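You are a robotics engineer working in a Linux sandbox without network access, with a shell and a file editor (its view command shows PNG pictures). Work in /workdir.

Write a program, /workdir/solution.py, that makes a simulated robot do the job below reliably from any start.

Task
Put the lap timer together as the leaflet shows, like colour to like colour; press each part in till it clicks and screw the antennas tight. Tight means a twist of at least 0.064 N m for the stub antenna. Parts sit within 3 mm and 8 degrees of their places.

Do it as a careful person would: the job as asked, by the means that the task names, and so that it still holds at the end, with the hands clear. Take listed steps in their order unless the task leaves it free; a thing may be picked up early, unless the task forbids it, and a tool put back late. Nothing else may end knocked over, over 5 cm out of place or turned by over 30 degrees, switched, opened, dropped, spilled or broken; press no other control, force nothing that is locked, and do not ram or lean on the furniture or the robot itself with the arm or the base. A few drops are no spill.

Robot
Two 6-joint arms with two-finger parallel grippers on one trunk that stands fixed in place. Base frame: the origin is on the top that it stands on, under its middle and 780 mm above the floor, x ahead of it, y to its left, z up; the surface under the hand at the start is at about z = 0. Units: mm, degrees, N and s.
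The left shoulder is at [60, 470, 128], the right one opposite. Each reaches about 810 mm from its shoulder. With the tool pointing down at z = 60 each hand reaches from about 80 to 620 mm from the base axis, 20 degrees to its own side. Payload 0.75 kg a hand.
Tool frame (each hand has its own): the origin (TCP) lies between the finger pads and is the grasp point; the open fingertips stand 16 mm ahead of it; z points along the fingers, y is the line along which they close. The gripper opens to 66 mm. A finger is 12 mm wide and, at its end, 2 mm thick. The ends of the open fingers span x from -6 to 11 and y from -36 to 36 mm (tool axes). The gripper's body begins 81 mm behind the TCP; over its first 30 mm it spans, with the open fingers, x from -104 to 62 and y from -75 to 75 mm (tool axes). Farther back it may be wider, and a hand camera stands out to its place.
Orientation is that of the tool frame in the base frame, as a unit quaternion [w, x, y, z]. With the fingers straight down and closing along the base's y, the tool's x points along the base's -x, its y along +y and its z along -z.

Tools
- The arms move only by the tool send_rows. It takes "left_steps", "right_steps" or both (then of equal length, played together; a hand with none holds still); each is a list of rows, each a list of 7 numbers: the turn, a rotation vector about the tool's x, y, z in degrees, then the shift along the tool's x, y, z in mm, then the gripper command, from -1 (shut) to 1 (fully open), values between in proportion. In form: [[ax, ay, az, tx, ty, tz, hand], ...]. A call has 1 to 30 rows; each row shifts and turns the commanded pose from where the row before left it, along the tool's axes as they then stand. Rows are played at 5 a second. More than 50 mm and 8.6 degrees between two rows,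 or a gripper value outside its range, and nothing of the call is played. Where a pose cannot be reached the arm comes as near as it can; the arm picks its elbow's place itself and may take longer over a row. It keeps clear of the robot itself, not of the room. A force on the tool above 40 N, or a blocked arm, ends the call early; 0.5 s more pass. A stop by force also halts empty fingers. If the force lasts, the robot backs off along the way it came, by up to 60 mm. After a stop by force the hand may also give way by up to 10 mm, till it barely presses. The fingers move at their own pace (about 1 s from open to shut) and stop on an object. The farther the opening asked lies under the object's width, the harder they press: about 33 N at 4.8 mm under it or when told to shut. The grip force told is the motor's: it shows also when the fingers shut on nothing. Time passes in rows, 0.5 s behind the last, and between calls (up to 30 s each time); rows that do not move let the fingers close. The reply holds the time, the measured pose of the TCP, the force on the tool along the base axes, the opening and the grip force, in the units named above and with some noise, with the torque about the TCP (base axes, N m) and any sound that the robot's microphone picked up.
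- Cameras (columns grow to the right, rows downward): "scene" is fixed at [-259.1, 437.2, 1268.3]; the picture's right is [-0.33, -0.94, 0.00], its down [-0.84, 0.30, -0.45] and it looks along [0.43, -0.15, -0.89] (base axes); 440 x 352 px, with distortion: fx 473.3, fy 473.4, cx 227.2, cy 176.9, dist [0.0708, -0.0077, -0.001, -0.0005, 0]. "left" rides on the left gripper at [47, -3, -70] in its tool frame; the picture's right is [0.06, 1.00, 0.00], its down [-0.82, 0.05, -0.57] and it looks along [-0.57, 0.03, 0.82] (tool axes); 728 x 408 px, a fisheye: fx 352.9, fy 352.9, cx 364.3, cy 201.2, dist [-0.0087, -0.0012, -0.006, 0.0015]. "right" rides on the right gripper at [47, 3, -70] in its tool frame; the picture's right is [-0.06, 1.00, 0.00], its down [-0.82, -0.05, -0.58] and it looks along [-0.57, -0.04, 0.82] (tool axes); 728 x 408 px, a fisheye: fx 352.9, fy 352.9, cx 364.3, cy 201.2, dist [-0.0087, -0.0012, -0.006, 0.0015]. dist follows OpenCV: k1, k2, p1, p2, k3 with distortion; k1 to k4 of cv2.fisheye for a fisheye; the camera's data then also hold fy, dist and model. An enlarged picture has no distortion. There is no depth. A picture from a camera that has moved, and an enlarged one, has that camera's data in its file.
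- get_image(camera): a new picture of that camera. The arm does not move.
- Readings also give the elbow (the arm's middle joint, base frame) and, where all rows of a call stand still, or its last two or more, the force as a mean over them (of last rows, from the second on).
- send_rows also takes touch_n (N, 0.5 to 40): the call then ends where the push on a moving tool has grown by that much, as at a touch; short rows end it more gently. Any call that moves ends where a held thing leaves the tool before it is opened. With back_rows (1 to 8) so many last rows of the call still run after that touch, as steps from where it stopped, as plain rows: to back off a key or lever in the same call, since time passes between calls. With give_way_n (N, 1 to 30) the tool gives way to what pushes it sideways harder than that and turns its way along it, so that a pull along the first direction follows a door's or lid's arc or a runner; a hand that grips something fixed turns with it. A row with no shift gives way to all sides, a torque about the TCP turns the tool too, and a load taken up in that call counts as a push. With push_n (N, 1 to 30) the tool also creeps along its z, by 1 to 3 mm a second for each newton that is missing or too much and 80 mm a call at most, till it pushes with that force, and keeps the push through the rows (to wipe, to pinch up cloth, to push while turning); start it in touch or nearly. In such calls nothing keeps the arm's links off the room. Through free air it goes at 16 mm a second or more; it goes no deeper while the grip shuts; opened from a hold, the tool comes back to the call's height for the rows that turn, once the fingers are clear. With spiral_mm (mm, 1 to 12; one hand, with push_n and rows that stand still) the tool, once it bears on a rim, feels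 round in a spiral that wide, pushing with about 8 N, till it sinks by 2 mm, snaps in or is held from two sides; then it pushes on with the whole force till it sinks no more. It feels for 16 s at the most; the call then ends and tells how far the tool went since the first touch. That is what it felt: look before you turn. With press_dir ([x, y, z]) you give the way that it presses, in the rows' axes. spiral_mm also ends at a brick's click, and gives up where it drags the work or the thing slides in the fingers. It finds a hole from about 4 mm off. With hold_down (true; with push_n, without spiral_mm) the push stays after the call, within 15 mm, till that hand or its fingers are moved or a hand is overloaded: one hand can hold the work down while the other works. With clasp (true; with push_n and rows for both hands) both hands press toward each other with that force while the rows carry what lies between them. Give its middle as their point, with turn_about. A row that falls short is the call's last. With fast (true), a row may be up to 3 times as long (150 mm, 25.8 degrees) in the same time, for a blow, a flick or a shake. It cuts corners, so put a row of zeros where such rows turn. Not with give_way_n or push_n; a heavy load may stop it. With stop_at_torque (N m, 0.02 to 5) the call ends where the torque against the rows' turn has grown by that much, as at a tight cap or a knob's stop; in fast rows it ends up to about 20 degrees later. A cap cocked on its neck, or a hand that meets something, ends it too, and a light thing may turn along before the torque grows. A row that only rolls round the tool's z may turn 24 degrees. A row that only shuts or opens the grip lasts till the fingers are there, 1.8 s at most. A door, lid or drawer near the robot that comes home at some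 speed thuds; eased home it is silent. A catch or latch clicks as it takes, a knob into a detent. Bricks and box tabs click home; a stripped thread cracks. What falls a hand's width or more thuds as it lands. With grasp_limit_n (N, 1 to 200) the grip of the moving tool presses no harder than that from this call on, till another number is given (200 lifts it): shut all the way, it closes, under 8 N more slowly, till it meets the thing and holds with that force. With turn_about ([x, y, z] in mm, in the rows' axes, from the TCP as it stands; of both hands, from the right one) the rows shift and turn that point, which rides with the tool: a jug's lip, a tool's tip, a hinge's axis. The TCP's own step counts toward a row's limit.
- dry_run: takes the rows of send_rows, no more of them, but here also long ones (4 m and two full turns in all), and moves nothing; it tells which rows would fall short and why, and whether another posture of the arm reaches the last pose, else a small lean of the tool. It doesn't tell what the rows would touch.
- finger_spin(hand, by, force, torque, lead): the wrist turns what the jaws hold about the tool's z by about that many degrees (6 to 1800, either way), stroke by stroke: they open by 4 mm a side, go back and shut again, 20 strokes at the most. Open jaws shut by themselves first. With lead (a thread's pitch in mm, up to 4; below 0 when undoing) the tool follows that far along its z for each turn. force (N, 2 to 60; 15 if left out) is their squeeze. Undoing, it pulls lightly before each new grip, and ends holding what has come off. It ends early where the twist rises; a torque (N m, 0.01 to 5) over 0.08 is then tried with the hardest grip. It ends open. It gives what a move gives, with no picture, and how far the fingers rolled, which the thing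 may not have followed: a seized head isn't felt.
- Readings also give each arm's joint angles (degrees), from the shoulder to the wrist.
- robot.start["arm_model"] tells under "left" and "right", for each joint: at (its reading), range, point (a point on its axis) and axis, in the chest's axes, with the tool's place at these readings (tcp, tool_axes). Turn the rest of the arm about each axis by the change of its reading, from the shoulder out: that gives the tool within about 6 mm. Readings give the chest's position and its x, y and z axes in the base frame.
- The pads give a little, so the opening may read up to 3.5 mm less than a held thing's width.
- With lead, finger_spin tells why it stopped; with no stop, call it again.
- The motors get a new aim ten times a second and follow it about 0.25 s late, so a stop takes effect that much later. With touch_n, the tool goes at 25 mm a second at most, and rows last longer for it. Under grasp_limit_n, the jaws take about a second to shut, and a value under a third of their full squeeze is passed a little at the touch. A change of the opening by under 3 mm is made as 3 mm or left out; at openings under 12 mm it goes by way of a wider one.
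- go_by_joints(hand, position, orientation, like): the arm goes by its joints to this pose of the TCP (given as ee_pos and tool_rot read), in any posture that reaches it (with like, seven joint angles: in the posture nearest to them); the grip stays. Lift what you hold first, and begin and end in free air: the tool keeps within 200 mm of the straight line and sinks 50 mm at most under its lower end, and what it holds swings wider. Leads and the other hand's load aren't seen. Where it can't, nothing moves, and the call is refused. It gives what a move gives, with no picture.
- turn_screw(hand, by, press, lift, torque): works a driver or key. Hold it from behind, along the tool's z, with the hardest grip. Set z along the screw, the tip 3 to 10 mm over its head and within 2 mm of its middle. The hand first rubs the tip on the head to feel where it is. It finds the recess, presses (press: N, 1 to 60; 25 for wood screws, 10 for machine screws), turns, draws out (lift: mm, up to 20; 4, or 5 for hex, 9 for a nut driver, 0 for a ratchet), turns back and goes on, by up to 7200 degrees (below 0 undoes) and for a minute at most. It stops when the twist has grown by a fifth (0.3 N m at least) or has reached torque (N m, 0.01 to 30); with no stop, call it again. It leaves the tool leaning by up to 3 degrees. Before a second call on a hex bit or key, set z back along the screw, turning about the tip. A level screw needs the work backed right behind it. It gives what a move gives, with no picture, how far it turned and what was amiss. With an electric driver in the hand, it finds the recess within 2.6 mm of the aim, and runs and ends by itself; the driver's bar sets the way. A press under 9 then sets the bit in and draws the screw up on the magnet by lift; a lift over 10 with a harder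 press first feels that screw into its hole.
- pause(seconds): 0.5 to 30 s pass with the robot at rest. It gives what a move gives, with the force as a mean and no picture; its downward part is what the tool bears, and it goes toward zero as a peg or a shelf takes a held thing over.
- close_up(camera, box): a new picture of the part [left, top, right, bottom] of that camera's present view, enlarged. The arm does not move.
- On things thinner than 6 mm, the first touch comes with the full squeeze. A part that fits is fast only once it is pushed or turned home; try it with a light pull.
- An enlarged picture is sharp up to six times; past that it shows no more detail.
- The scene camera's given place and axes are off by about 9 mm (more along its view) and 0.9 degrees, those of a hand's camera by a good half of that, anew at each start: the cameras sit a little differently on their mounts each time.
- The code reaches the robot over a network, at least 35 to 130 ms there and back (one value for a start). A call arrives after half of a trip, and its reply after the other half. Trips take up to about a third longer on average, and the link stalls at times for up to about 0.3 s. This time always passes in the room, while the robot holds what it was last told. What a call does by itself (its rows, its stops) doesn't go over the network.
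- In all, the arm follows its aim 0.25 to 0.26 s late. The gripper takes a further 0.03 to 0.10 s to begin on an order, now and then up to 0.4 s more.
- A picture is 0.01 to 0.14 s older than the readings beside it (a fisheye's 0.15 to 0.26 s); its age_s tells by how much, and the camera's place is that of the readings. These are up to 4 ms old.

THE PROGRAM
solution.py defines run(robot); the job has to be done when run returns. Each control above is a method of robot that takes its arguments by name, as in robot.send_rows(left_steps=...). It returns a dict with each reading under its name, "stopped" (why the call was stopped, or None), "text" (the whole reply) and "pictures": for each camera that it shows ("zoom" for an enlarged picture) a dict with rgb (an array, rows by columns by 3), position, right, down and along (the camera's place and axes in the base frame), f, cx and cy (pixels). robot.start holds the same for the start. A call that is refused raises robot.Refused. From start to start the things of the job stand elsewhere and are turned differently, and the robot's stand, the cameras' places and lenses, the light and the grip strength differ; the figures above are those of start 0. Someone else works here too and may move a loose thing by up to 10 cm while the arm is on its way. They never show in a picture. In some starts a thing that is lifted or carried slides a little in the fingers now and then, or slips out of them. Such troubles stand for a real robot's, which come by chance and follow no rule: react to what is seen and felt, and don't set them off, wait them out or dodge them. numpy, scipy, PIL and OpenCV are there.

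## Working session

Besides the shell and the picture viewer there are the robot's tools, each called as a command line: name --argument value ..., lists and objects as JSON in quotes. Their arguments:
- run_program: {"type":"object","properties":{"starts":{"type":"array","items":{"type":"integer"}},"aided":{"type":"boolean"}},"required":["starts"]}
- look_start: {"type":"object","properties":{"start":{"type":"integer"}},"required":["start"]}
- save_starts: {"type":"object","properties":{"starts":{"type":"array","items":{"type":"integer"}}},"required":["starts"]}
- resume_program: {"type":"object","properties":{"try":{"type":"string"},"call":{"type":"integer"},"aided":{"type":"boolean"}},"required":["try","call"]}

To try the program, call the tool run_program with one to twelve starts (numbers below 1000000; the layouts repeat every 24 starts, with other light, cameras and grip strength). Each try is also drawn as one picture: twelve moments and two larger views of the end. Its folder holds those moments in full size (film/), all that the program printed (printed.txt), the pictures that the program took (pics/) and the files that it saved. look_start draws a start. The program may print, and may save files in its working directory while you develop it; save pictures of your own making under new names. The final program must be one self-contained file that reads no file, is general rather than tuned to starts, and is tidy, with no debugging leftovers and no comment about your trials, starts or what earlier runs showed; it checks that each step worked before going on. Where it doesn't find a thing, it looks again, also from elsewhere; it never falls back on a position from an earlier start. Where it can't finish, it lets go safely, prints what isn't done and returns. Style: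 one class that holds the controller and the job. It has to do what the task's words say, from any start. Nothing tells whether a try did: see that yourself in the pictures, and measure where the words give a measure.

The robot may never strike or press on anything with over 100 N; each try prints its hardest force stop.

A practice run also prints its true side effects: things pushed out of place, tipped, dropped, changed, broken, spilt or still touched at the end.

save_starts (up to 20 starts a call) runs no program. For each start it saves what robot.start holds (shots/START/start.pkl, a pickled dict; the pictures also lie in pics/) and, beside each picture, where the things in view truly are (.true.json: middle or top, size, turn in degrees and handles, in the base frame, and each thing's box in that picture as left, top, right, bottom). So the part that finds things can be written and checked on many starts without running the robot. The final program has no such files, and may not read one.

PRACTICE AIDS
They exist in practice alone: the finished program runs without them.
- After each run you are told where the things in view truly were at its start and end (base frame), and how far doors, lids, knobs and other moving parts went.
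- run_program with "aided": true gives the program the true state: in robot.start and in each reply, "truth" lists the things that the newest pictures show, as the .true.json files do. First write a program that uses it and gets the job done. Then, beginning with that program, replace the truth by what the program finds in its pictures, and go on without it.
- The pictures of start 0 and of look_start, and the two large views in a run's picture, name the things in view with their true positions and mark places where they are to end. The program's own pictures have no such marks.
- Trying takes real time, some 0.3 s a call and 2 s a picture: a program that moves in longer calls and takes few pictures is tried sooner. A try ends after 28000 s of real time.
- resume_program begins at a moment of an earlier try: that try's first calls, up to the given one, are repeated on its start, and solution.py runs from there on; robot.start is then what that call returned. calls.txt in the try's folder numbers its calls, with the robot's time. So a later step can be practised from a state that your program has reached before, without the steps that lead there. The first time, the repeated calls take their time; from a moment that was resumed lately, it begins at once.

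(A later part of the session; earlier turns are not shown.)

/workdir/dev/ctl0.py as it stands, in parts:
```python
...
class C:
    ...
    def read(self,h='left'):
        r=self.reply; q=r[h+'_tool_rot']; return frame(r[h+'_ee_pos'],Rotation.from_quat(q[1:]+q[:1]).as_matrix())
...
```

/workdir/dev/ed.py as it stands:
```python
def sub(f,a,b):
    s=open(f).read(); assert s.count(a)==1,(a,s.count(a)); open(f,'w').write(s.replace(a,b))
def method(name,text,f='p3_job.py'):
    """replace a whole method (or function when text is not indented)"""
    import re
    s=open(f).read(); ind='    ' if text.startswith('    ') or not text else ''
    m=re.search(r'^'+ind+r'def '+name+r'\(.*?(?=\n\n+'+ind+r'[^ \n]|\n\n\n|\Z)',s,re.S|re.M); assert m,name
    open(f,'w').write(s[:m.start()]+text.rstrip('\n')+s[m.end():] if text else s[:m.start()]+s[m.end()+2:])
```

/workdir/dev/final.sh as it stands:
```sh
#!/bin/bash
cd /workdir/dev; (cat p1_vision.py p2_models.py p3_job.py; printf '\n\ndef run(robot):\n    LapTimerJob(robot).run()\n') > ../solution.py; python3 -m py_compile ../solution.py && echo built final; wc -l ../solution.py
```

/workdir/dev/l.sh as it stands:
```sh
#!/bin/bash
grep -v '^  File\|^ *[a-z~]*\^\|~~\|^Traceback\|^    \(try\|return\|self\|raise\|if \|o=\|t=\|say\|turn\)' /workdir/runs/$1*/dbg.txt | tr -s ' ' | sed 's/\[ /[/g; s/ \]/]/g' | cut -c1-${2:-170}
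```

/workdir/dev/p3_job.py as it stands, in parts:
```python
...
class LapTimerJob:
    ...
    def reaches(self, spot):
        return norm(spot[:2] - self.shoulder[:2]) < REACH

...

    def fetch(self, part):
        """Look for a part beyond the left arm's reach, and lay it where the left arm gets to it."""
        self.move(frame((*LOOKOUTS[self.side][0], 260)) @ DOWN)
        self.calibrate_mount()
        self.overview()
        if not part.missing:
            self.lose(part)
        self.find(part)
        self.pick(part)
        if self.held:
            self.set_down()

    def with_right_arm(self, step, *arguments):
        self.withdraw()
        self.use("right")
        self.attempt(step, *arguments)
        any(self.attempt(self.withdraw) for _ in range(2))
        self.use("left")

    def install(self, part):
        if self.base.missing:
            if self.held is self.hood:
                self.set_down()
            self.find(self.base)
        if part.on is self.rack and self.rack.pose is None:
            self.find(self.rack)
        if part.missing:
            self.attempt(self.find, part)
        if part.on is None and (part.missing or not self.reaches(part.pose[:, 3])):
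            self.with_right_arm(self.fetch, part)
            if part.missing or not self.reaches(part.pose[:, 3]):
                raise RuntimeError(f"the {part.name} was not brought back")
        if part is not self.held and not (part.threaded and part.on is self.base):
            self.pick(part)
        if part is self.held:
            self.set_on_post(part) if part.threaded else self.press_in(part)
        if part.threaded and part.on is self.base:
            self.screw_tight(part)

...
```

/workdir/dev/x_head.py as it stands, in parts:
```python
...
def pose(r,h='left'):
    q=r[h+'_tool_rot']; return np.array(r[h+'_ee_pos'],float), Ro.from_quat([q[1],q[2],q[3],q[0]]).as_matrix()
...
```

resume_program --try "061_start153" --call 220

```text
start 153: the program ran to its end; ended at 464 s after 102 calls; force stops 0; side effects: none; picture: runs/062_start153/film.png
truly, at the start (base frame, mm): red receiver card middle [206.0, 44.0, 24.0], turned -88.0 degrees; yellow receiver card middle [202.0, 136.0, 24.0], turned -88.0 degrees; green receiver card middle [208.0, -2.0, 24.0], turned -88.0 degrees; blue receiver card middle [204.0, 90.0, 24.0], turned -88.0 degrees; processor card middle [249.0, 111.0, 24.0], turned -88.0 degrees; round beeper middle [165.0, 247.0, 11.0], turned 121.0 degrees; purple cell middle [446.0, 8.0, 9.0], turned -175.0 degrees; purple cell middle [355.0, -36.0, 9.0], turned 1.0 degrees; timer hood middle [307.0, 544.0, 32.0], turned -104.0 degrees; stub antenna middle [362.0, 143.0, 39.0], turned -88.0 degrees; stub antenna middle [364.0, 97.0, 39.0], turned -88.0 degrees; stub antenna middle [366.0, 51.0, 39.0], turned -88.0 degrees; stub antenna middle [368.0, 5.0, 39.0], turned -88.0 degrees; timer parts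 rack middle [284.0, 71.0, 10.0], turned -88.0 degrees; timer base middle [297.0, 290.0, 18.0], turned -90.0 degrees; timer leaflet middle [526.0, 406.0, 133.0], turned -95.0 degrees
truly, at the end (base frame, mm): red receiver card middle [312.0, 351.0, 31.0], turned -91.0 degrees; yellow receiver card middle [311.0, 313.0, 31.0], turned -91.0 degrees; green receiver card middle [310.0, 275.0, 32.0], turned -91.0 degrees; blue receiver card middle [309.0, 237.0, 31.0], turned -91.0 degrees; processor card middle [276.0, 322.0, 31.0], turned -91.0 degrees; round beeper middle [277.0, 244.0, 23.0], turned 134.0 degrees; purple cell middle [446.0, 8.0, 9.0], turned -175.0 degrees; purple cell middle [241.0, 334.0, 23.0], turned -91.0 degrees; timer hood middle [307.0, 544.0, 32.0], turned -104.0 degrees; stub antenna middle [362.0, 143.0, 39.0], turned -88.0 degrees; stub antenna middle [364.0, 97.0, 39.0], turned -88.0 degrees; stub antenna middle [366.0, 51.0, 39.0], turned -88.0 degrees; stub antenna middle [368.0, 5.0, 39.0], turned -88.0 degrees; timer leaflet middle [526.0, 406.0, 133.0], turned -95.0 degrees; spare motor middle [312.0, -453.0, 20.0], turned -35.0 degrees; spare motor middle [305.0, -497.0, 20.0], turned -110.0 degrees
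Trouble: the cell was not found.
```

```bash
cd /workdir/dev; ./l.sh 062_start153 190 | awk '/TROUBLE|not found/{print} /mount/{f=1} f' | head -70
```

```text
mount 0.98 [1.5 5.9 -1.2 0.3 0.2 0.]
 p11 base 0.72 404 [276.7 294. 1.5] lean [0.5 0.7] rise 0.2 
 p11 rack 0.71 693 [279.1 72. 4.7] lean [0.6 0.7] rise 0.4 
 travelled 2s #249 t 357.9 tool [348.9 -41.4 203.1 0.5 -0.1 -0.2] F [1.42, 2.2, 3.07] T [-0.2, 0.06, -0.03] w 66.0 elb -288.0
 p12 base 0.65 310 [275.3 289.2 2.4] lean [0.5 0.8] rise 0.1 
 p12 rack 0.55 597 [279.5 69.7 4.6] lean [0.5 0.8] rise 0.5 multi 0.55 
 p12 seek cell 0.87 [465.5 -139.6 10. 0. -0.1 142.8] 0s
 grip cost 1 tool [466.1 -138.8 21. 0.1 -0. 52.8] open 40 0.1s
 travelled 4s #251 t 362.0 tool [466.5 -139.3 106.5 0.3 0.1 52.7] F [0.15, 0.0, 2.29] T [-0.13, 0.18, -0.03] w 40.0 elb -329.1
 p13 base 1.00 0 [275.3 289.2 2.4] lean [0.5 0.8] rise 0.5 
 p13 rack 0.64 254 [274.8 63.6 5.5] lean [1. 0.8] rise 0.8 
 p14 seek cell 0.97 [463.6 -144. 6.1 -1.1 0.9 143.4] 0s
 grip cost 0 tool [464.1 -143.1 17.1 -1.1 -0.1 53.4] open 40 0.0s
 travelled 2s #254 t 364.1 tool [461.8 -140. 96.9 -1.2 0.5 53.8] F [10.37, 8.53, 0.35] T [-0.08, 0.18, -0.01] w 40.0 elb -326.1
 p15 sight 0.90/342 [463.6 -144.1 6.7 -0.2 3.6 143.4]
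 p16 sight 0.85/425 [463.5 -143.8 8. -0.3 3.4 143.3]
 p17 sight 0.80/493 0.88/507 [462.8 -144.5 8.7 -1.3 0.4 143.5]
 p18 sight 0.91/500 [462.5 -144.9 9.1 -1.3 0.4 143.6]
 reached [1.2 0.4 -0.2]
 grip #268 t 378.4 tool [463.7 -143.4 19.9 -0.9 -0.7 53.6] F [1.48, 1.17, -0.05] T [0.13, -0.18, -0.02] w 16.9 elb -320.1
SET DOWN
 travelled 7s #271 t 386.2 tool [224.7 -91.6 75.3 -0.9 -1.4 67.1] F [3.13, 7.8, -1.81] T [-0.11, 0.07, -0.01] w 16.9 elb -344.0
 p19 base 0.78 39 [268.1 292.3 1.9] lean [0.3 0.9] rise 0.5 
 p19 rack 0.94 266 [276.8 76.7 5.7] lean [0.3 0.6] rise 0.7 
 ! call 274 ["stopped in row 12 (right hand): touch"]
 travelled 4s #279 t 399.7 tool [298.3 -422.8 259.3 2.2 0.6 -0.1] F [-0.53, -0.01, -3.73] T [-0.02, -0.2, -0.06] w 23.9 elb -480.1
 grip cost 13 tool [221.3 -92.7 19.2 -0.2 -0.7 66.9] open 40 0.1s
 travelled 5s #280 t 404.4 tool [219.7 -91.1 96.8 -0.5 -0.6 66.6] F [-2.61, 8.84, -1.29] T [-0.06, 0.05, -0.06] w 40.0 elb 204.9
 p20 base 0.70 320 [302.9 279.9 -3.5] lean [3.1 2.5] rise -3.6 
 p20 rack 0.87 398 [284.9 58.4 -0.7] lean [3.2 2.7] rise -3.4 
 p21 seek cell 0.98 [214.2 -102.8 6.2 1.9 1.3 150.7] 0s
 grip cost 23 tool [215. -101.8 17.2 0.3 1.7 60.7] open 40 0.2s
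 travelled 2s #283 t 406.9 tool [221.2 -100. 103.4 -2.9 2.4 61.1] F [0.35, -0.75, -1.42] T [-0.15, -0.06, 0.03] w 40.0 elb 208.0
 p22 sight 0.90/389 [214.8 -104. 7.7 2.1 2.2 151.]
 p23 sight 0.86/497 [214.7 -103.9 8.6 2.2 2.6 151.4]
 p24 sight 0.85/556 0.80/567 [214.7 -103.8 7.8 1.7 0.7 151.6]
 reached [-0.5 0.4 -0.7]
 grip #296 t 420.9 tool [219.8 -104.6 16.1 -0.6 2.5 61.6] F [1.78, -4.33, 2.45] T [-0.22, -0.09, 0.02] w 17.0 elb 199.0
 travelled 8s #300 t 430.3 tool [235.7 321.5 74.3 -0. 2. -92.2] F [0.21, 0.12, 1.79] T [-0.02, 0.05, 0.04] w 17.0 elb 489.0
 p25 base 0.62 172 [286.3 285.4 -1.8] lean [2.4 2.9] rise -0.8 
 held 0.68 0.68/13 [-0.3 -0.1 -7.3 -0.7 -0.7 90.1] miss [-0.4 -4. 32.3] h 32.5
 p26 base 0.47 157 [286.6 285.8 -1.8] lean [2.4 2.8] rise -0.8 multi 0.47 
 held 0.73 0.73/13 [-0.3 -0. -6.7 -0. -0. 90.5] miss [0.2 -1.1 14.7] h 15.4
 p27 base 0.46 158 [287.5 286.3 -1.7] lean [2.1 2.8] rise -0.8 multi 0.46 
 held 0.72 0.73/13 [-0.3 -0. -6.7 0.1 0.1 90.5] miss [-0.4 -0.9 7.4] h 7.6
 peck from [-0.1 -1.7 4.9] #308
 p28 base 0.50 147 [287.9 286.5 -1.6] lean [2.1 2.8] rise -1.0 multi 0.50 
 held 0.62 0.62/13 [-0.3 -0.2 -6.9 -0. -0. 90.2] miss [-3.2 1. -5.5] h -5.0
 p29 base 0.50 145 [287.8 287.2 -1.5] lean [1.9 2.9] rise -1.1 multi 0.50 
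 held 0.67 0.67/13 [-0.3 -0. -6.7 0.1 0.1 90.4] miss [-0.4 0.3 -6.8] h -6.7
 before #314 t 449.3 tool [237. 327.5 37.4 -0.7 0.1 -91.5] F [-4.4, -0.5, -0.6] T [-0.23, -0.1, 0.07] w 16.9 elb 474.9
 ! call 315 ['heard: snap', "stopped in row 13: touch"]
 pushed #316 t 455.3 tool [237.9 327.3 30.6 -0.2 -0.1 -91.5] F [-1.7, 1.46, -0.32] T [-0.13, -0.1, 0.0] w 16.9 elb 472.2
 p30 base 0.51 240 [286.4 286.1 -2.1] lean [2.3 2.9] rise -1.4 multi 0.51 
 seat 0.93 296 [-51.4 39.6 24.5 3.3 0. 0.1] off 1.2
 travelled 5s #322 t 464.5 tool [369.8 399. 261.8 -0.5 9.7 -0.2] F [-4.89, 0.87, -3.09] T [0.01, -0.17, -0.03] w 23.9 elb 463.1
FZ [-6.8 -6.1 -1.2 2.7 3.6 4.]
WALL 663 {'send_rows': 165, 'close_up': 57} cpu 22 calls 322 pics 31 t 464.5
```

View /workdir/runs/062_start153/film.png

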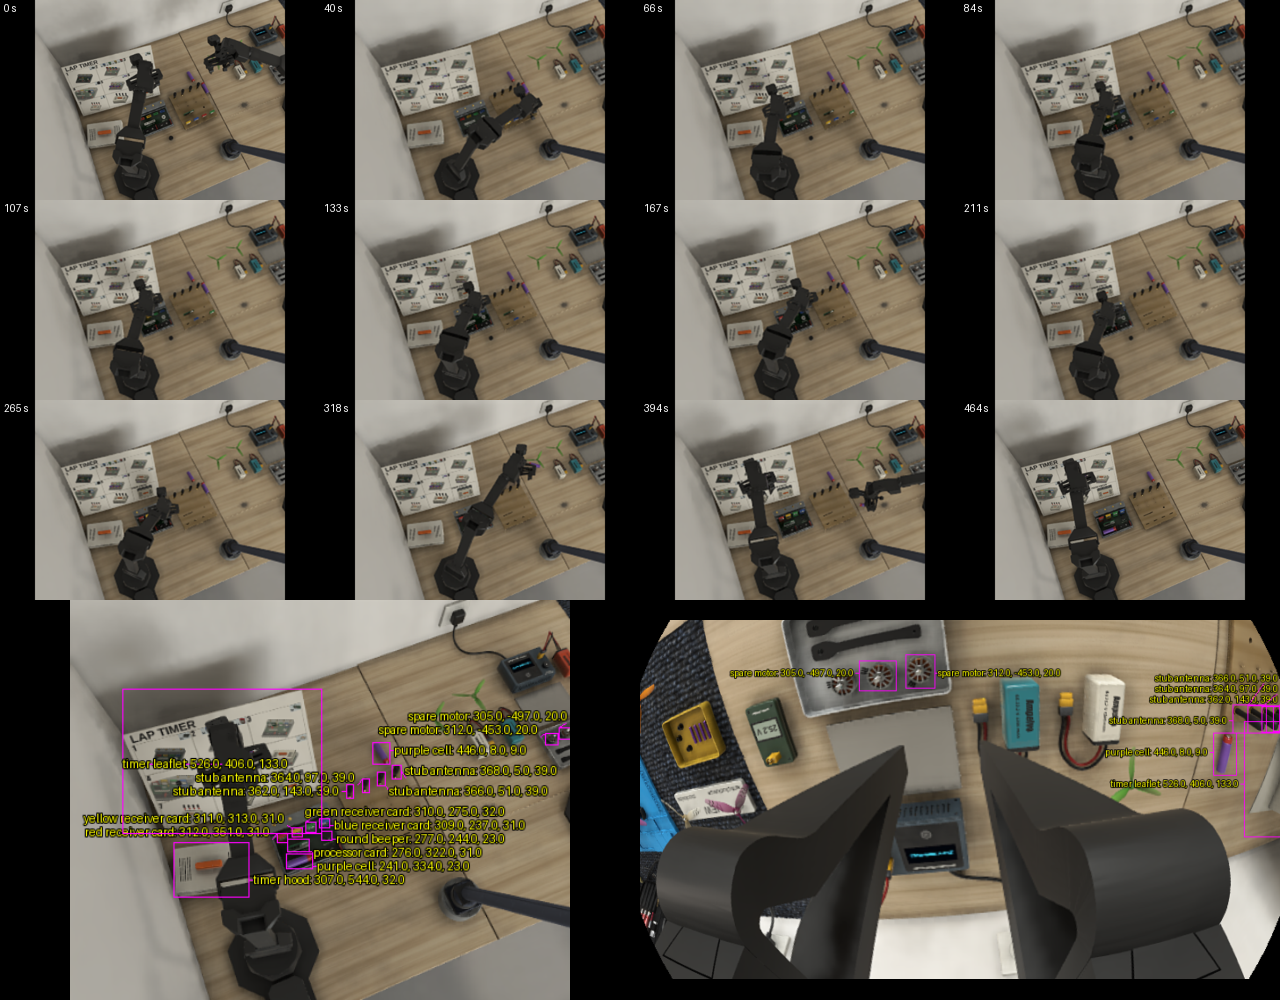

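```bash
cd /workdir/dev; cat > e.py <<'EOF'
from ed import *
c='p3_job.py'
sub(c,'''        if part.on is None and (part.missing or not self.reaches(part.pose[:, 3])):
            self.with_right_arm(self.fetch, part)
            if part.missing or not self.reaches(part.pose[:, 3]):
                raise RuntimeError(f"the {part.name} was not brought back")
''','''        if self.astray(part):
            self.with_right_arm(self.fetch, part)
            if self.astray(part):
                raise RuntimeError(f"the {part.name} was not brought back")
''')
sub(c,'''    def fetch(self, part):''','''    def astray(self, part):
        """Whether a part is missing, or lies out of reach on the right arm's side."""
        return part.missing or part.on is None and part.pose[1, 3] < 0 and not self.reaches(part.pose[:, 3])

    def fetch(self, part):''')
EOF
python3 e.py; ./final.sh; sed -n '/# The whole job/,$p' ../solution.py; python3 - <<'EOF'
import ast,re
s=open('/workdir/solution.py').read(); t=ast.parse(s)
names=[n.name for n in ast.walk(t) if isinstance(n,ast.FunctionDef)]+[x.id for n in t.body if isinstance(n,ast.Assign) for tg in n.targets for x in ast.walk(tg) if isinstance(x,ast.Name)]
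print('unused',[n for n in names if len(re.findall(r'\b'+n+r'\b',s))<2], 'longest',max(map(len,s.split('\n'))))
EOF
cp p1_vision.py old/p1_063.py; cp p2_models.py old/p2_063.py; cp p3_job.py old/p3_063.py
```

```text
built final
1618 ../solution.py
    # The whole job

    def astray(self, part):
        """Whether a part is missing, or lies out of reach on the right arm's side."""
        return part.missing or part.on is None and part.pose[1, 3] < 0 and not self.reaches(part.pose[:, 3])

    def fetch(self, part):
        """Look for a part beyond the left arm's reach, and lay it where the left arm gets to it."""
        self.move(frame((*LOOKOUTS[self.side][0], 260)) @ DOWN)
        self.calibrate_mount()
        self.overview()
        if not part.missing:
            self.lose(part)
        self.find(part)
        self.pick(part)
        if self.held:
            self.set_down()

    def with_right_arm(self, step, *arguments):
        self.withdraw()
        self.use("right")
        self.attempt(step, *arguments)
        any(self.attempt(self.withdraw) for _ in range(2))
        self.use("left")

    def install(self, part):
        if self.base.missing:
            if self.held is self.hood:
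                self.set_down()
            self.find(self.base)
        if part.on is self.rack and self.rack.pose is None:
            self.find(self.rack)
        if part.missing:
            self.attempt(self.find, part)
        if self.astray(part):
            self.with_right_arm(self.fetch, part)
            if self.astray(part):
                raise RuntimeError(f"the {part.name} was not brought back")
        if part is not self.held and not (part.threaded and part.on is self.base):
            self.pick(part)
        if part is self.held:
            self.set_on_post(part) if part.threaded else self.press_in(part)
        if part.threaded and part.on is self.base:
            self.screw_tight(part)

    def withdraw(self):
        if self.held:
            self.set_down()
        self.travel(PARKED[self.side])

    def attempt(self, step, *arguments):
        """Try a step; where it goes wrong, say so and take the empty hand out of the way."""
        try:
            step(*arguments)
            return True
        except (RuntimeError, self.robot.Refused) as trouble:
            print(f"Trouble: {trouble}.")
            if not self.held and self.tool[2, 3] < 150:
                self.send(self.rows(self.line(self.read, backed(self.read, 45), 12)))
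            return False

    def run(self):
        self.use("right")
        self.attempt(self.move, PARKED["right"])
        self.use("left")
        if any(self.attempt(self.survey) for _ in range(2)):
            for part in self.parts:
                for _ in range(12):
                    if not part.done:
                        self.attempt(self.install, part)
                if not part.done:
                    break
        any(self.attempt(self.withdraw) for _ in range(2))
        left = [part.name for part in self.parts if not part.done]
        print("Not fitted: " + ", ".join(left) + "." if left else "The lap timer is put together.")


def run(robot):
    LapTimerJob(robot).run()
unused ['__init__'] longest 121
```

run_program --starts '[160,161,162,163,164,165,166,167,168,169,170,179]'

```text
start 160: the program ran to its end; ended at 1029 s after 682 calls; force stops 1, the hardest at 48 N; side effects: none; picture: runs/063_start160/film.png
truly, at the start (base frame, mm): red receiver card middle [182.0, 57.0, 24.0], turned -89.0 degrees; yellow receiver card middle [180.0, 149.0, 24.0], turned -89.0 degrees; green receiver card middle [183.0, 11.0, 24.0], turned -89.0 degrees; blue receiver card middle [181.0, 103.0, 24.0], turned -89.0 degrees; processor card middle [226.0, 123.0, 24.0], turned -89.0 degrees; round beeper middle [501.0, 73.0, 11.0], turned 114.0 degrees; purple cell middle [400.0, 153.0, 9.0], turned -101.0 degrees; purple cell middle [168.0, 212.0, 9.0], turned -167.0 degrees; timer hood middle [295.0, 548.0, 32.0], turned 81.0 degrees; stub antenna middle [340.0, 152.0, 39.0], turned -89.0 degrees; stub antenna middle [341.0, 106.0, 39.0], turned -89.0 degrees; stub antenna middle [342.0, 60.0, 39.0], turned -89.0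 degrees; stub antenna middle [343.0, 14.0, 39.0], turned -89.0 degrees; timer parts rack middle [260.0, 81.0, 10.0], turned -89.0 degrees; timer base middle [297.0, 290.0, 18.0], turned -90.0 degrees; flight battery middle [367.0, -250.0, 19.0], turned -90.0 degrees
truly, at the end (base frame, mm): red receiver card middle [305.0, 353.0, 32.0], turned -89.0 degrees; yellow receiver card middle [306.0, 315.0, 31.0], turned -88.0 degrees; green receiver card middle [307.0, 277.0, 31.0], turned -88.0 degrees; blue receiver card middle [308.0, 239.0, 31.0], turned -88.0 degrees; processor card middle [271.0, 322.0, 31.0], turned -88.0 degrees; purple cell middle [236.0, 333.0, 23.0], turned -88.0 degrees; purple cell middle [238.0, 255.0, 23.0], turned -88.0 degrees; timer hood middle [272.0, 295.0, 43.0], turned 92.0 degrees; stub antenna middle [349.0, 364.0, 63.0], turned -66.0 degrees; stub antenna middle [350.0, 320.0, 63.0], turned -100.0 degrees; stub antenna middle [351.0, 276.0, 63.0], turned -129.0 degrees; stub antenna middle [353.0, 232.0, 63.0], turned -135.0 degrees; spare motor middle [311.0, -453.0, 20.0], turned -35.0 degrees; spare motor middle [305.0, -497.0, 20.0], turned -110.0 degrees; flight battery middle [367.0, -350.0, 19.0], turned -90.0 degrees; timer leaflet middle [561.0, 336.0, 133.0], turned -82.0 degrees
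Trouble: the antenna sticks in the mouth of its seat.
The lap timer is put together.

start 161: the program ran to its end; ended at 973 s after 670 calls; force stops 0; side effects: none; picture: runs/063_start161/film.png
truly, at the start (base frame, mm): red receiver card middle [193.0, 42.0, 24.0], turned -90.0 degrees; yellow receiver card middle [193.0, 134.0, 24.0], turned -90.0 degrees; green receiver card middle [193.0, -4.0, 24.0], turned -90.0 degrees; blue receiver card middle [193.0, 88.0, 24.0], turned -90.0 degrees; processor card middle [239.0, 107.0, 24.0], turned -90.0 degrees; round beeper middle [240.0, 15.0, 16.0], turned -90.0 degrees; purple cell middle [270.0, 138.0, 22.0], turned -87.0 degrees; purple cell middle [410.0, 0.0, 9.0], turned -157.0 degrees; timer hood middle [273.0, 477.0, 32.0], turned 7.0 degrees; stub antenna middle [353.0, 134.0, 39.0], turned -90.0 degrees; stub antenna middle [353.0, 88.0, 39.0], turned -90.0 degrees; stub antenna middle [353.0, 42.0, 39.0], turned -90.0 degrees; stub antenna middle [353.0, -4.0, 39.0], turned -90.0 degrees; timer parts rack middle [272.0, 65.0, 10.0], turned -90.0 degrees; flight battery middle [367.0, -250.0, 19.0], turned -90.0 degrees; timer base middle [297.0, 290.0, 18.0], turned -90.0 degrees
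truly, at the end (base frame, mm): red receiver card middle [309.0, 353.0, 31.0], turned -90.0 degrees; yellow receiver card middle [309.0, 315.0, 32.0], turned -91.0 degrees; green receiver card middle [308.0, 277.0, 31.0], turned -90.0 degrees; blue receiver card middle [309.0, 239.0, 32.0], turned -90.0 degrees; processor card middle [274.0, 323.0, 31.0], turned -90.0 degrees; round beeper middle [276.0, 245.0, 23.0], turned -69.0 degrees; purple cell middle [239.0, 335.0, 23.0], turned -90.0 degrees; purple cell middle [238.0, 257.0, 23.0], turned -90.0 degrees; timer hood middle [273.0, 296.0, 43.0], turned -90.0 degrees; stub antenna middle [352.0, 362.0, 63.0], turned -74.0 degrees; stub antenna middle [352.0, 318.0, 63.0], turned -138.0 degrees; stub antenna middle [352.0, 274.0, 63.0], turned -83.0 degrees; stub antenna middle [352.0, 230.0, 63.0], turned -87.0 degrees; spare motor middle [311.0, -453.0, 20.0], turned -35.0 degrees; spare motor middle [305.0, -497.0, 20.0], turned -110.0 degrees; flight battery middle [367.0, -350.0, 19.0], turned -90.0 degrees
The lap timer is put together.

start 162: the program ran to its end; ended at 1020 s after 680 calls; force stops 0; side effects: none; picture: runs/063_start162/film.png
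truly, at the start (base frame, mm): red receiver card middle [164.0, 45.0, 24.0], turned -91.0 degrees; yellow receiver card middle [166.0, 137.0, 24.0], turned -91.0 degrees; green receiver card middle [164.0, -1.0, 24.0], turned -91.0 degrees; blue receiver card middle [165.0, 91.0, 24.0], turned -91.0 degrees; processor card middle [211.0, 109.0, 24.0], turned -91.0 degrees; round beeper middle [410.0, 228.0, 11.0], turned 167.0 degrees; purple cell middle [149.0, 267.0, 9.0], turned 40.0 degrees; purple cell middle [309.0, -53.0, 9.0], turned 174.0 degrees; timer hood middle [298.0, 511.0, 32.0], turned -51.0 degrees; stub antenna middle [326.0, 134.0, 39.0], turned -91.0 degrees; stub antenna middle [325.0, 88.0, 39.0], turned -91.0 degrees; stub antenna middle [324.0, 42.0, 39.0], turned -91.0 degrees; stub antenna middle [324.0, -4.0, 39.0], turned -91.0 degrees; charger start key middle [501.0, -473.0, 42.0], slid to -0.0 (shut 0.0, open 2.0); charger mode dial middle [509.0, -534.0, 49.0], turned to 0.0 degrees (shut 0.0, open 270.0); charging tile middle [409.0, -498.0, 3.0], turned -90.0 degrees
truly, at the end (base frame, mm): processor card middle [275.0, 324.0, 31.0], turned -92.0 degrees; round beeper middle [275.0, 246.0, 23.0], turned -116.0 degrees; purple cell middle [240.0, 337.0, 23.0], turned -92.0 degrees; timer hood middle [274.0, 297.0, 43.0], turned -92.0 degrees; stub antenna middle [355.0, 360.0, 63.0], turned -77.0 degrees; stub antenna middle [353.0, 316.0, 63.0], turned -92.0 degrees; stub antenna middle [352.0, 272.0, 63.0], turned -106.0 degrees; stub antenna middle [350.0, 228.0, 63.0], turned -92.0 degrees; spare motor middle [312.0, -453.0, 20.0], turned -35.0 degrees; flight battery middle [367.0, -350.0, 19.0], turned -90.0 degrees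; spare motor middle [305.0, -497.0, 20.0], turned -110.0 degrees; teal battery's plug middle [367.0, -392.0, 5.0], turned -90.0 degrees; spare parts tray middle [277.0, -505.0, 9.0], turned -90.0 degrees; spare arm middle [267.0, -505.0, 5.0], turned -90.0 degrees; spare motor middle [307.0, -540.0, 20.0], turned -90.0 degrees; spare arm middle [239.0, -505.0, 5.0], turned -90.0 degrees
truly, parts that move: charger start key slides from 0 (shut) to 2 (open) mm: -0 at the start, -0 to -0 on the way, -0 at the end; charger mode dial turns from 0 (shut) to 270 (open) degrees: 0 at the start, 0 to 0 on the way, 0 at the end
The lap timer is put together.

start 163: the program ran to its end; ended at 1095 s after 729 calls; force stops 0; side effects: none; picture: runs/063_start163/film.png
truly, at the start (base frame, mm): red receiver card middle [243.0, 42.0, 24.0], turned -90.0 degrees; yellow receiver card middle [243.0, 134.0, 24.0], turned -90.0 degrees; green receiver card middle [243.0, -4.0, 24.0], turned -90.0 degrees; blue receiver card middle [243.0, 88.0, 24.0], turned -90.0 degrees; processor card middle [289.0, 107.0, 24.0], turned -90.0 degrees; round beeper middle [470.0, 43.0, 11.0], turned -174.0 degrees; purple cell middle [194.0, 119.0, 9.0], turned -103.0 degrees; purple cell middle [459.0, 167.0, 9.0], turned 98.0 degrees; timer hood middle [355.0, 489.0, 32.0], turned 148.0 degrees; stub antenna middle [403.0, 134.0, 39.0], turned -90.0 degrees; stub antenna middle [403.0, 88.0, 39.0], turned -90.0 degrees; stub antenna middle [403.0, 42.0, 39.0], turned -90.0 degrees; stub antenna middle [403.0, -4.0, 39.0], turned -90.0 degrees; timer parts rack middle [322.0, 65.0, 10.0], turned -90.0 degrees; flight battery middle [417.0, -250.0, 19.0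], turned -90.0 degrees; timer base middle [347.0, 290.0, 18.0], turned -90.0 degrees
truly, at the end (base frame, mm): red receiver card middle [362.0, 352.0, 31.0], turned -92.0 degrees; yellow receiver card middle [361.0, 314.0, 31.0], turned -92.0 degrees; green receiver card middle [359.0, 276.0, 31.0], turned -93.0 degrees; blue receiver card middle [358.0, 238.0, 31.0], turned -93.0 degrees; processor card middle [326.0, 323.0, 31.0], turned -93.0 degrees; round beeper middle [326.0, 246.0, 23.0], turned -161.0 degrees; purple cell middle [288.0, 259.0, 23.0], turned -92.0 degrees; purple cell middle [291.0, 337.0, 23.0], turned -93.0 degrees; timer hood middle [325.0, 297.0, 43.0], turned 88.0 degrees; stub antenna middle [406.0, 359.0, 63.0], turned -99.0 degrees; stub antenna middle [405.0, 315.0, 63.0], turned -93.0 degrees; stub antenna middle [403.0, 271.0, 63.0], turned -137.0 degrees; stub antenna middle [401.0, 228.0, 63.0], turned -138.0 degrees; spare motor middle [361.0, -453.0, 20.0], turned -35.0 degrees; spare motor middle [355.0, -497.0, 20.0], turned -110.0 degrees; spare arm middle [289.0, -505.0, 5.0], turned -90.0 degrees
The lap timer is put together.

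start 164: the program ran to its end; ended at 596 s after 319 calls; force stops 0; side effects: lt beeper is still touched; picture: runs/063_start164/film.png
truly, at the start (base frame, mm): red receiver card middle [154.0, 67.0, 24.0], turned -89.0 degrees; yellow receiver card middle [153.0, 159.0, 24.0], turned -89.0 degrees; green receiver card middle [155.0, 21.0, 24.0], turned -89.0 degrees; blue receiver card middle [154.0, 113.0, 24.0], turned -89.0 degrees; processor card middle [199.0, 132.0, 24.0], turned -89.0 degrees; round beeper middle [526.0, 30.0, 11.0], turned 121.0 degrees; purple cell middle [253.0, 139.0, 22.0], turned -89.0 degrees; purple cell middle [255.0, 43.0, 22.0], turned -89.0 degrees; timer hood middle [317.0, 504.0, 32.0], turned -148.0 degrees; stub antenna middle [313.0, 161.0, 39.0], turned -89.0 degrees; stub antenna middle [314.0, 115.0, 39.0], turned -89.0 degrees; stub antenna middle [314.0, 69.0, 39.0], turned -89.0 degrees; stub antenna middle [315.0, 23.0, 39.0], turned -89.0 degrees; charger start key middle [501.0, -473.0, 42.0], slid to -0.0 (shut 0.0, open 2.0); charger mode dial middle [509.0, -534.0, 49.0], turned to 0.0 degrees (shut 0.0, open 270.0); charging tile middle [409.0, -498.0, 3.0], turned -90.0 degrees
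truly, at the end (base frame, mm): red receiver card middle [308.0, 351.0, 32.0], turned -91.0 degrees; yellow receiver card middle [308.0, 313.0, 31.0], turned -90.0 degrees; green receiver card middle [308.0, 275.0, 32.0], turned -90.0 degrees; blue receiver card middle [308.0, 237.0, 32.0], turned -89.0 degrees; processor card middle [274.0, 321.0, 31.0], turned -90.0 degrees; round beeper middle [292.0, 191.0, 63.0], turned 106.0 degrees; purple cell middle [254.0, 139.0, 22.0], turned -89.0 degrees; purple cell middle [255.0, 43.0, 22.0], turned -89.0 degrees; timer hood middle [317.0, 504.0, 32.0], turned -148.0 degrees; stub antenna middle [313.0, 161.0, 39.0], turned -89.0 degrees; stub antenna middle [314.0, 115.0, 39.0], turned -89.0 degrees; stub antenna middle [314.0, 69.0, 39.0], turned -89.0 degrees; stub antenna middle [315.0, 23.0, 39.0], turned -89.0 degrees; timer base middle [290.0, 294.0, 18.0], turned -90.0 degrees; timer parts rack middle [233.0, 91.0, 10.0], turned -89.0 degrees; spare motor middle [312.0, -453.0, 20.0], turned -35.0 degrees
truly, parts that move: charger start key slides from 0 (shut) to 2 (open) mm: -0 at the start, -0 to -0 on the way, -0 at the end; charger mode dial turns from 0 (shut) to 270 (open) degrees: 0 at the start, 0 to 0 on the way, 0 at the end
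Trouble: row 1 steps farther than a row can; nothing moved.
Trouble: row 1 steps farther than a row can; nothing moved.
Trouble: row 1 steps farther than a row can; nothing moved.
Trouble: row 1 steps farther than a row can; nothing moved.
Trouble: row 1 steps farther than a row can; nothing moved.
Trouble: row 1 steps farther than a row can; nothing moved.
Trouble: row 1 steps farther than a row can; nothing moved.
Trouble: row 1 steps farther than a row can; nothing moved.
Trouble: row 1 steps farther than a row can; nothing moved.
Trouble: row 1 steps farther than a row can; nothing moved.
Trouble: row 1 steps farther than a row can; nothing moved.
Trouble: row 1 steps farther than a row can; nothing moved.
Trouble: row 1 steps farther than a row can; nothing moved.
Trouble: row 1 steps farther than a row can; nothing moved.
Not fitted: beeper, cell, cell, hood, antenna, antenna, antenna, antenna.

start 165: the program ran to its end; ended at 980 s after 653 calls; force stops 0; side effects: none; picture: runs/063_start165/film.png
truly, at the start (base frame, mm): red receiver card middle [208.0, 49.0, 24.0], turned -87.0 degrees; yellow receiver card middle [203.0, 141.0, 24.0], turned -87.0 degrees; green receiver card middle [211.0, 3.0, 24.0], turned -87.0 degrees; blue receiver card middle [206.0, 95.0, 24.0], turned -87.0 degrees; processor card middle [250.0, 116.0, 24.0], turned -87.0 degrees; round beeper middle [154.0, 234.0, 11.0], turned 70.0 degrees; purple cell middle [442.0, 24.0, 9.0], turned -99.0 degrees; purple cell middle [156.0, 94.0, 9.0], turned -91.0 degrees; timer hood middle [298.0, 543.0, 32.0], turned -76.0 degrees; stub antenna middle [363.0, 149.0, 39.0], turned -87.0 degrees; stub antenna middle [365.0, 103.0, 39.0], turned -87.0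 degrees; stub antenna middle [368.0, 58.0, 39.0], turned -87.0 degrees; stub antenna middle [370.0, 12.0, 39.0], turned -87.0 degrees; timer leaflet middle [575.0, 314.0, 133.0], turned -74.0 degrees; timer parts rack middle [285.0, 76.0, 10.0], turned -87.0 degrees; timer base middle [297.0, 290.0, 18.0], turned -90.0 degrees
truly, at the end (base frame, mm): processor card middle [268.0, 327.0, 31.0], turned -88.0 degrees; purple cell middle [232.0, 337.0, 23.0], turned -88.0 degrees; timer hood middle [268.0, 300.0, 43.0], turned -88.0 degrees; stub antenna middle [345.0, 369.0, 63.0], turned -67.0 degrees; stub antenna middle [346.0, 325.0, 63.0], turned -82.0 degrees; stub antenna middle [348.0, 281.0, 63.0], turned -103.0 degrees; stub antenna middle [349.0, 237.0, 63.0], turned -133.0 degrees; spare motor middle [311.0, -453.0, 20.0], turned -35.0 degrees; spare motor middle [305.0, -497.0, 20.0], turned -110.0 degrees; flight battery middle [367.0, -350.0, 19.0], turned -90.0 degrees; teal battery's plug middle [367.0, -392.0, 5.0], turned -90.0 degrees; spare parts tray middle [277.0, -505.0, 9.0], turned -90.0 degrees; spare arm middle [267.0, -505.0, 5.0], turned -90.0 degrees; spare motor middle [307.0, -540.0, 20.0], turned -90.0 degrees; spare arm middle [239.0, -505.0, 5.0], turned -90.0 degrees; battery lead middle [418.0, -375.0, 12.0]
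The lap timer is put together.

start 166: the program ran to its end; ended at 1018 s after 674 calls; force stops 0; side effects: none; picture: runs/063_start166/film.png
truly, at the start (base frame, mm): red receiver card middle [261.0, 65.0, 24.0], turned -92.0 degrees; yellow receiver card middle [264.0, 157.0, 24.0], turned -92.0 degrees; green receiver card middle [259.0, 19.0, 24.0], turned -92.0 degrees; blue receiver card middle [263.0, 111.0, 24.0], turned -92.0 degrees; processor card middle [309.0, 128.0, 24.0], turned -92.0 degrees; round beeper middle [564.0, 86.0, 11.0], turned -19.0 degrees; purple cell middle [335.0, 413.0, 9.0], turned -33.0 degrees; purple cell middle [199.0, 109.0, 9.0], turned 79.0 degrees; timer hood middle [325.0, 532.0, 32.0], turned -179.0 degrees; stub antenna middle [424.0, 150.0, 39.0], turned -92.0 degrees; stub antenna middle [422.0, 104.0, 39.0], turned -92.0 degrees; stub antenna middle [420.0, 58.0, 39.0], turned -92.0 degrees; stub antenna middle [418.0, 12.0, 39.0], turned -92.0 degrees; timer parts rack middle [340.0, 85.0, 10.0], turned -92.0 degrees; timer base middle [347.0, 290.0, 18.0], turned -90.0 degrees; flight battery middle [417.0, -250.0, 19.0], turned -90.0 degrees
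truly, at the end (base frame, mm): red receiver card middle [358.0, 353.0, 32.0], turned -93.0 degrees; yellow receiver card middle [358.0, 315.0, 31.0], turned -91.0 degrees; green receiver card middle [357.0, 277.0, 32.0], turned -91.0 degrees; blue receiver card middle [357.0, 239.0, 32.0], turned -89.0 degrees; processor card middle [323.0, 323.0, 31.0], turned -91.0 degrees; purple cell middle [287.0, 258.0, 23.0], turned -91.0 degrees; purple cell middle [288.0, 336.0, 23.0], turned -91.0 degrees; timer hood middle [322.0, 296.0, 43.0], turned 90.0 degrees; stub antenna middle [402.0, 362.0, 63.0], turned -67.0 degrees; stub antenna middle [402.0, 318.0, 63.0], turned -138.0 degrees; stub antenna middle [401.0, 274.0, 63.0], turned -139.0 degrees; stub antenna middle [401.0, 230.0, 63.0], turned -164.0 degrees; spare motor middle [361.0, -453.0, 20.0], turned -35.0 degrees; spare motor middle [355.0, -497.0, 20.0], turned -110.0 degrees; spare arm middle [289.0, -505.0, 5.0], turned -90.0 degrees; spare arm middle [317.0, -505.0, 5.0], turned -90.0 degrees
The lap timer is put together.

start 167: the program ran to its end; ended at 1037 s after 663 calls; force stops 0; side effects: none; picture: runs/063_start167/film.png
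truly, at the start (base frame, mm): red receiver card middle [152.0, 47.0, 24.0], turned -86.0 degrees; yellow receiver card middle [146.0, 138.0, 24.0], turned -86.0 degrees; green receiver card middle [155.0, 1.0, 24.0], turned -86.0 degrees; blue receiver card middle [149.0, 93.0, 24.0], turned -86.0 degrees; processor card middle [193.0, 115.0, 24.0], turned -86.0 degrees; round beeper middle [201.0, 23.0, 16.0], turned -86.0 degrees; purple cell middle [266.0, 22.0, 22.0], turned -36.0 degrees; purple cell middle [402.0, 139.0, 9.0], turned 79.0 degrees; timer hood middle [310.0, 500.0, 32.0], turned 92.0 degrees; stub antenna middle [306.0, 149.0, 39.0], turned -86.0 degrees; stub antenna middle [309.0, 103.0, 39.0], turned -86.0 degrees; stub antenna middle [312.0, 58.0, 39.0], turned -86.0 degrees; stub antenna middle [315.0, 12.0, 39.0], turned -86.0 degrees; timer parts rack middle [229.0, 75.0, 10.0], turned -86.0 degrees; timer base middle [297.0, 290.0, 18.0], turned -90.0 degrees; timer leaflet middle [582.0, 289.0, 133.0], turned -99.0 degrees
truly, at the end (base frame, mm): red receiver card middle [306.0, 355.0, 32.0], turned -89.0 degrees; yellow receiver card middle [307.0, 317.0, 32.0], turned -89.0 degrees; green receiver card middle [308.0, 279.0, 31.0], turned -88.0 degrees; blue receiver card middle [309.0, 241.0, 31.0], turned -88.0 degrees; processor card middle [273.0, 324.0, 31.0], turned -88.0 degrees; round beeper middle [277.0, 247.0, 23.0], turned -54.0 degrees; purple cell middle [239.0, 258.0, 23.0], turned -89.0 degrees; purple cell middle [237.0, 336.0, 23.0], turned -89.0 degrees; timer hood middle [273.0, 298.0, 43.0], turned 91.0 degrees; stub antenna middle [350.0, 365.0, 63.0], turned -35.0 degrees; stub antenna middle [351.0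, 321.0, 63.0], turned -132.0 degrees; stub antenna middle [352.0, 277.0, 63.0], turned -137.0 degrees; stub antenna middle [353.0, 233.0, 63.0], turned -135.0 degrees; spare motor middle [311.0, -453.0, 20.0], turned -35.0 degrees; spare motor middle [305.0, -497.0, 20.0], turned -110.0 degrees; flight battery middle [367.0, -350.0, 19.0], turned -90.0 degrees
The lap timer is put together.

start 168: the program ran to its end; ended at 1091 s after 704 calls; force stops 0; side effects: none; picture: runs/063_start168/film.png
truly, at the start (base frame, mm): red receiver card middle [207.0, 48.0, 24.0], turned -91.0 degrees; yellow receiver card middle [209.0, 140.0, 24.0], turned -91.0 degrees; green receiver card middle [206.0, 2.0, 24.0], turned -91.0 degrees; blue receiver card middle [208.0, 94.0, 24.0], turned -91.0 degrees; processor card middle [254.0, 112.0, 24.0], turned -91.0 degrees; round beeper middle [148.0, -3.0, 11.0], turned 21.0 degrees; purple cell middle [345.0, 155.0, 22.0], turned 111.0 degrees; purple cell middle [166.0, 174.0, 9.0], turned -117.0 degrees; timer hood middle [314.0, 584.0, 32.0], turned 0.0 degrees; stub antenna middle [369.0, 137.0, 39.0], turned -91.0 degrees; stub antenna middle [368.0, 91.0, 39.0], turned -91.0 degrees; stub antenna middle [367.0, 45.0, 39.0], turned -91.0 degrees; stub antenna middle [366.0, -1.0, 39.0], turned -91.0 degrees; timer parts rack middle [286.0, 69.0, 10.0], turned -91.0 degrees; timer leaflet middle [509.0, 181.0, 133.0], turned -89.0 degrees; timer base middle [297.0, 290.0, 18.0], turned -90.0 degrees
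truly, at the end (base frame, mm): red receiver card middle [314.0, 355.0, 31.0], turned -92.0 degrees; yellow receiver card middle [313.0, 317.0, 31.0], turned -92.0 degrees; green receiver card middle [312.0, 279.0, 31.0], turned -91.0 degrees; blue receiver card middle [311.0, 241.0, 32.0], turned -91.0 degrees; processor card middle [278.0, 326.0, 31.0], turned -91.0 degrees; purple cell middle [241.0, 260.0, 23.0], turned -92.0 degrees; purple cell middle [243.0, 338.0, 23.0], turned -91.0 degrees; timer hood middle [277.0, 299.0, 43.0], turned -91.0 degrees; stub antenna middle [358.0, 363.0, 63.0], turned -61.0 degrees; stub antenna middle [357.0, 319.0, 63.0], turned -105.0 degrees; stub antenna middle [356.0, 275.0, 63.0], turned -147.0 degrees; stub antenna middle [355.0, 231.0, 63.0], turned -133.0 degrees; spare motor middle [311.0, -453.0, 20.0], turned -35.0 degrees; spare motor middle [305.0, -497.0, 20.0], turned -110.0 degrees; flight battery middle [367.0, -350.0, 19.0], turned -90.0 degrees; teal battery's plug middle [367.0, -392.0, 5.0], turned -90.0 degrees
Trouble: the hood is not where it was.
Trouble: the hood is not where it was.
The lap timer is put together.

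start 169: the program ran to its end; ended at 1043 s after 661 calls; force stops 0; side effects: none; picture: runs/063_start169/film.png
truly, at the start (base frame, mm): red receiver card middle [158.0, 64.0, 24.0], turned -92.0 degrees; yellow receiver card middle [160.0, 156.0, 24.0], turned -92.0 degrees; green receiver card middle [156.0, 18.0, 24.0], turned -92.0 degrees; blue receiver card middle [159.0, 110.0, 24.0], turned -92.0 degrees; processor card middle [205.0, 128.0, 24.0], turned -92.0 degrees; round beeper middle [158.0, -29.0, 11.0], turned -13.0 degrees; purple cell middle [446.0, 24.0, 9.0], turned -39.0 degrees; purple cell middle [263.0, 93.0, 22.0], turned -169.0 degrees; timer hood middle [249.0, 506.0, 32.0], turned -93.0 degrees; stub antenna middle [320.0, 152.0, 39.0], turned -92.0 degrees; stub antenna middle [319.0, 106.0, 39.0], turned -92.0 degrees; stub antenna middle [318.0, 60.0, 39.0], turned -92.0 degrees; stub antenna middle [316.0, 14.0, 39.0], turned -92.0 degrees; timer parts rack middle [237.0, 85.0, 10.0], turned -92.0 degrees; timer base middle [297.0, 290.0, 18.0], turned -90.0 degrees; flight battery middle [367.0, -250.0, 19.0], turned -90.0 degrees
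truly, at the end (base frame, mm): red receiver card middle [308.0, 358.0, 32.0], turned -90.0 degrees; yellow receiver card middle [308.0, 320.0, 32.0], turned -91.0 degrees; green receiver card middle [308.0, 282.0, 31.0], turned -90.0 degrees; blue receiver card middle [308.0, 245.0, 31.0], turned -90.0 degrees; processor card middle [273.0, 328.0, 31.0], turned -90.0 degrees; round beeper middle [276.0, 250.0, 23.0], turned -46.0 degrees; purple cell middle [238.0, 263.0, 23.0], turned -89.0 degrees; purple cell middle [238.0, 341.0, 23.0], turned -90.0 degrees; timer hood middle [273.0, 301.0, 43.0], turned -90.0 degrees; stub antenna middle [352.0, 367.0, 63.0], turned -57.0 degrees; stub antenna middle [352.0, 323.0, 63.0], turned -88.0 degrees; stub antenna middle [352.0, 279.0, 63.0], turned -138.0 degrees; stub antenna middle [352.0, 235.0, 63.0], turned -138.0 degrees; spare motor middle [311.0, -453.0, 20.0], turned -35.0 degrees; spare motor middle [305.0, -497.0, 20.0], turned -110.0 degrees; flight battery middle [367.0, -350.0, 19.0], turned -90.0 degrees
Trouble: the cell is not where it was.
The lap timer is put together.

start 170: the program ran to its end; ended at 965 s after 663 calls; force stops 0; side effects: none; picture: runs/063_start170/film.png
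truly, at the start (base frame, mm): red receiver card middle [184.0, 59.0, 24.0], turned -96.0 degrees; yellow receiver card middle [193.0, 151.0, 24.0], turned -96.0 degrees; green receiver card middle [179.0, 14.0, 24.0], turned -96.0 degrees; blue receiver card middle [188.0, 105.0, 24.0], turned -96.0 degrees; processor card middle [235.0, 120.0, 24.0], turned -96.0 degrees; round beeper middle [228.0, 28.0, 16.0], turned -96.0 degrees; purple cell middle [428.0, 7.0, 9.0], turned -37.0 degrees; purple cell middle [281.0, 25.0, 22.0], turned -96.0 degrees; timer hood middle [271.0, 541.0, 32.0], turned 7.0 degrees; stub antenna middle [352.0, 135.0, 39.0], turned -96.0 degrees; stub antenna middle [347.0, 90.0, 39.0], turned -96.0 degrees; stub antenna middle [343.0, 44.0, 39.0], turned -96.0 degrees; stub antenna middle [338.0, -2.0, 39.0], turned -96.0 degrees; timer parts rack middle [264.0, 75.0, 10.0], turned -96.0 degrees; timer base middle [297.0, 290.0, 18.0], turned -90.0 degrees; flight battery middle [367.0, -250.0, 19.0], turned -90.0 degrees
truly, at the end (base frame, mm): red receiver card middle [309.0, 356.0, 32.0], turned -91.0 degrees; yellow receiver card middle [308.0, 318.0, 31.0], turned -90.0 degrees; green receiver card middle [308.0, 280.0, 32.0], turned -90.0 degrees; blue receiver card middle [308.0, 242.0, 32.0], turned -90.0 degrees; processor card middle [274.0, 326.0, 31.0], turned -90.0 degrees; round beeper middle [276.0, 248.0, 23.0], turned -66.0 degrees; purple cell middle [238.0, 260.0, 23.0], turned -90.0 degrees; timer hood middle [273.0, 299.0, 43.0], turned -90.0 degrees; stub antenna middle [352.0, 365.0, 63.0], turned -68.0 degrees; stub antenna middle [352.0, 321.0, 63.0], turned -105.0 degrees; stub antenna middle [352.0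, 277.0, 63.0], turned -85.0 degrees; stub antenna middle [352.0, 233.0, 63.0], turned -105.0 degrees; timer leaflet middle [529.0, 360.0, 133.0], turned -93.0 degrees; spare motor middle [312.0, -453.0, 20.0], turned -35.0 degrees; flight battery middle [367.0, -350.0, 19.0], turned -90.0 degrees; spare motor middle [305.0, -497.0, 20.0], turned -110.0 degrees
The lap timer is put together.

start 179: the program ran to its end; ended at 1159 s after 735 calls; force stops 0; side effects: none; picture: runs/063_start179/film.png
truly, at the start (base frame, mm): red receiver card middle [222.0, 67.0, 24.0], turned -92.0 degrees; yellow receiver card middle [226.0, 159.0, 24.0], turned -92.0 degrees; green receiver card middle [220.0, 21.0, 24.0], turned -92.0 degrees; blue receiver card middle [224.0, 113.0, 24.0], turned -92.0 degrees; processor card middle [270.0, 130.0, 24.0], turned -92.0 degrees; round beeper middle [170.0, 61.0, 11.0], turned -95.0 degrees; purple cell middle [451.0, 11.0, 9.0], turned -57.0 degrees; purple cell middle [156.0, 208.0, 9.0], turned -58.0 degrees; timer hood middle [313.0, 517.0, 32.0], turned -116.0 degrees; stub antenna middle [386.0, 153.0, 39.0], turned -92.0 degrees; stub antenna middle [384.0, 107.0, 39.0], turned -92.0 degrees; stub antenna middle [382.0, 61.0, 39.0], turned -92.0 degrees; stub antenna middle [380.0, 15.0, 39.0], turned -92.0 degrees; timer parts rack middle [301.0, 87.0, 10.0], turned -92.0 degrees; flight battery middle [367.0, -250.0, 19.0], turned -90.0 degrees; anticlockwise spare propeller middle [482.0, -191.0, 4.0], turned -90.0 degrees
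truly, at the end (base frame, mm): red receiver card middle [304.0, 355.0, 31.0], turned -93.0 degrees; yellow receiver card middle [304.0, 317.0, 32.0], turned -92.0 degrees; green receiver card middle [304.0, 279.0, 32.0], turned -90.0 degrees; blue receiver card middle [303.0, 241.0, 32.0], turned -90.0 degrees; processor card middle [270.0, 325.0, 31.0], turned -91.0 degrees; round beeper middle [271.0, 247.0, 23.0], turned 49.0 degrees; purple cell middle [233.0, 260.0, 23.0], turned -91.0 degrees; timer hood middle [269.0, 298.0, 43.0], turned -91.0 degrees; stub antenna middle [348.0, 364.0, 63.0], turned -71.0 degrees; stub antenna middle [348.0, 320.0, 63.0], turned -102.0 degrees; stub antenna middle [347.0, 276.0, 63.0], turned -83.0 degrees; stub antenna middle [347.0, 232.0, 63.0], turned -134.0 degrees; spare motor middle [311.0, -453.0, 20.0], turned -35.0 degrees; spare motor middle [305.0, -497.0, 20.0], turned -110.0 degrees; flight battery middle [367.0, -350.0, 19.0], turned -90.0 degrees; teal battery's plug middle [367.0, -392.0, 5.0], turned -90.0 degrees
Trouble: the cell slipped out of the fingers.
The lap timer is put together.
```

```bash
cd /workdir/runs/063_start164; ls | head -20; tail -32 calls.txt | tr '\n' ';'; ls pics | tail -8; f=$(ls pics/*.json | tail -1); cat $f | head -c 900
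```

```text
calls.txt
film
film.png
pics
printed.txt
solution.py
274 428.2 s send_rows;275 429.2 s send_rows;276 435.8 s send_rows;277 441.5 s send_rows;278 441.6 s close_up;279 443.4 s send_rows;280 444.4 s send_rows;281 445.5 s send_rows;282 446.5 s send_rows;283 447.5 s send_rows;284 448.6 s send_rows;285 455.2 s send_rows;286 460.8 s send_rows;287 460.9 s close_up;288 462.6 s send_rows;289 463.7 s send_rows;290 464.7 s send_rows;291 465.7 s send_rows;292 466.8 s send_rows;293 467.8 s send_rows;294 474.4 s send_rows;295 480.1 s send_rows;296 480.2 s close_up;297 482.1 s send_rows;298 483.1 s send_rows;299 484.1 s send_rows;300 485.1 s send_rows;301 486.2 s send_rows;302 487.2 s send_rows;303 493.9 s send_rows;304 499.7 s send_rows;305 499.8 s close_up;317_zoom.json
317_zoom.png
327_zoom.json
327_zoom.png
337_zoom.json
337_zoom.png
347_zoom.json
347_zoom.png
{"position": [188.4, 205.5, 80.0], "right": [0.234, 0.9714, -0.0395], "down": [0.0515, 0.0283, 0.9983], "along": [0.9709, -0.2355, -0.0434], "f": 525.6, "cx": 364.6, "cy": 390.9, "age_s": 0.238}
```

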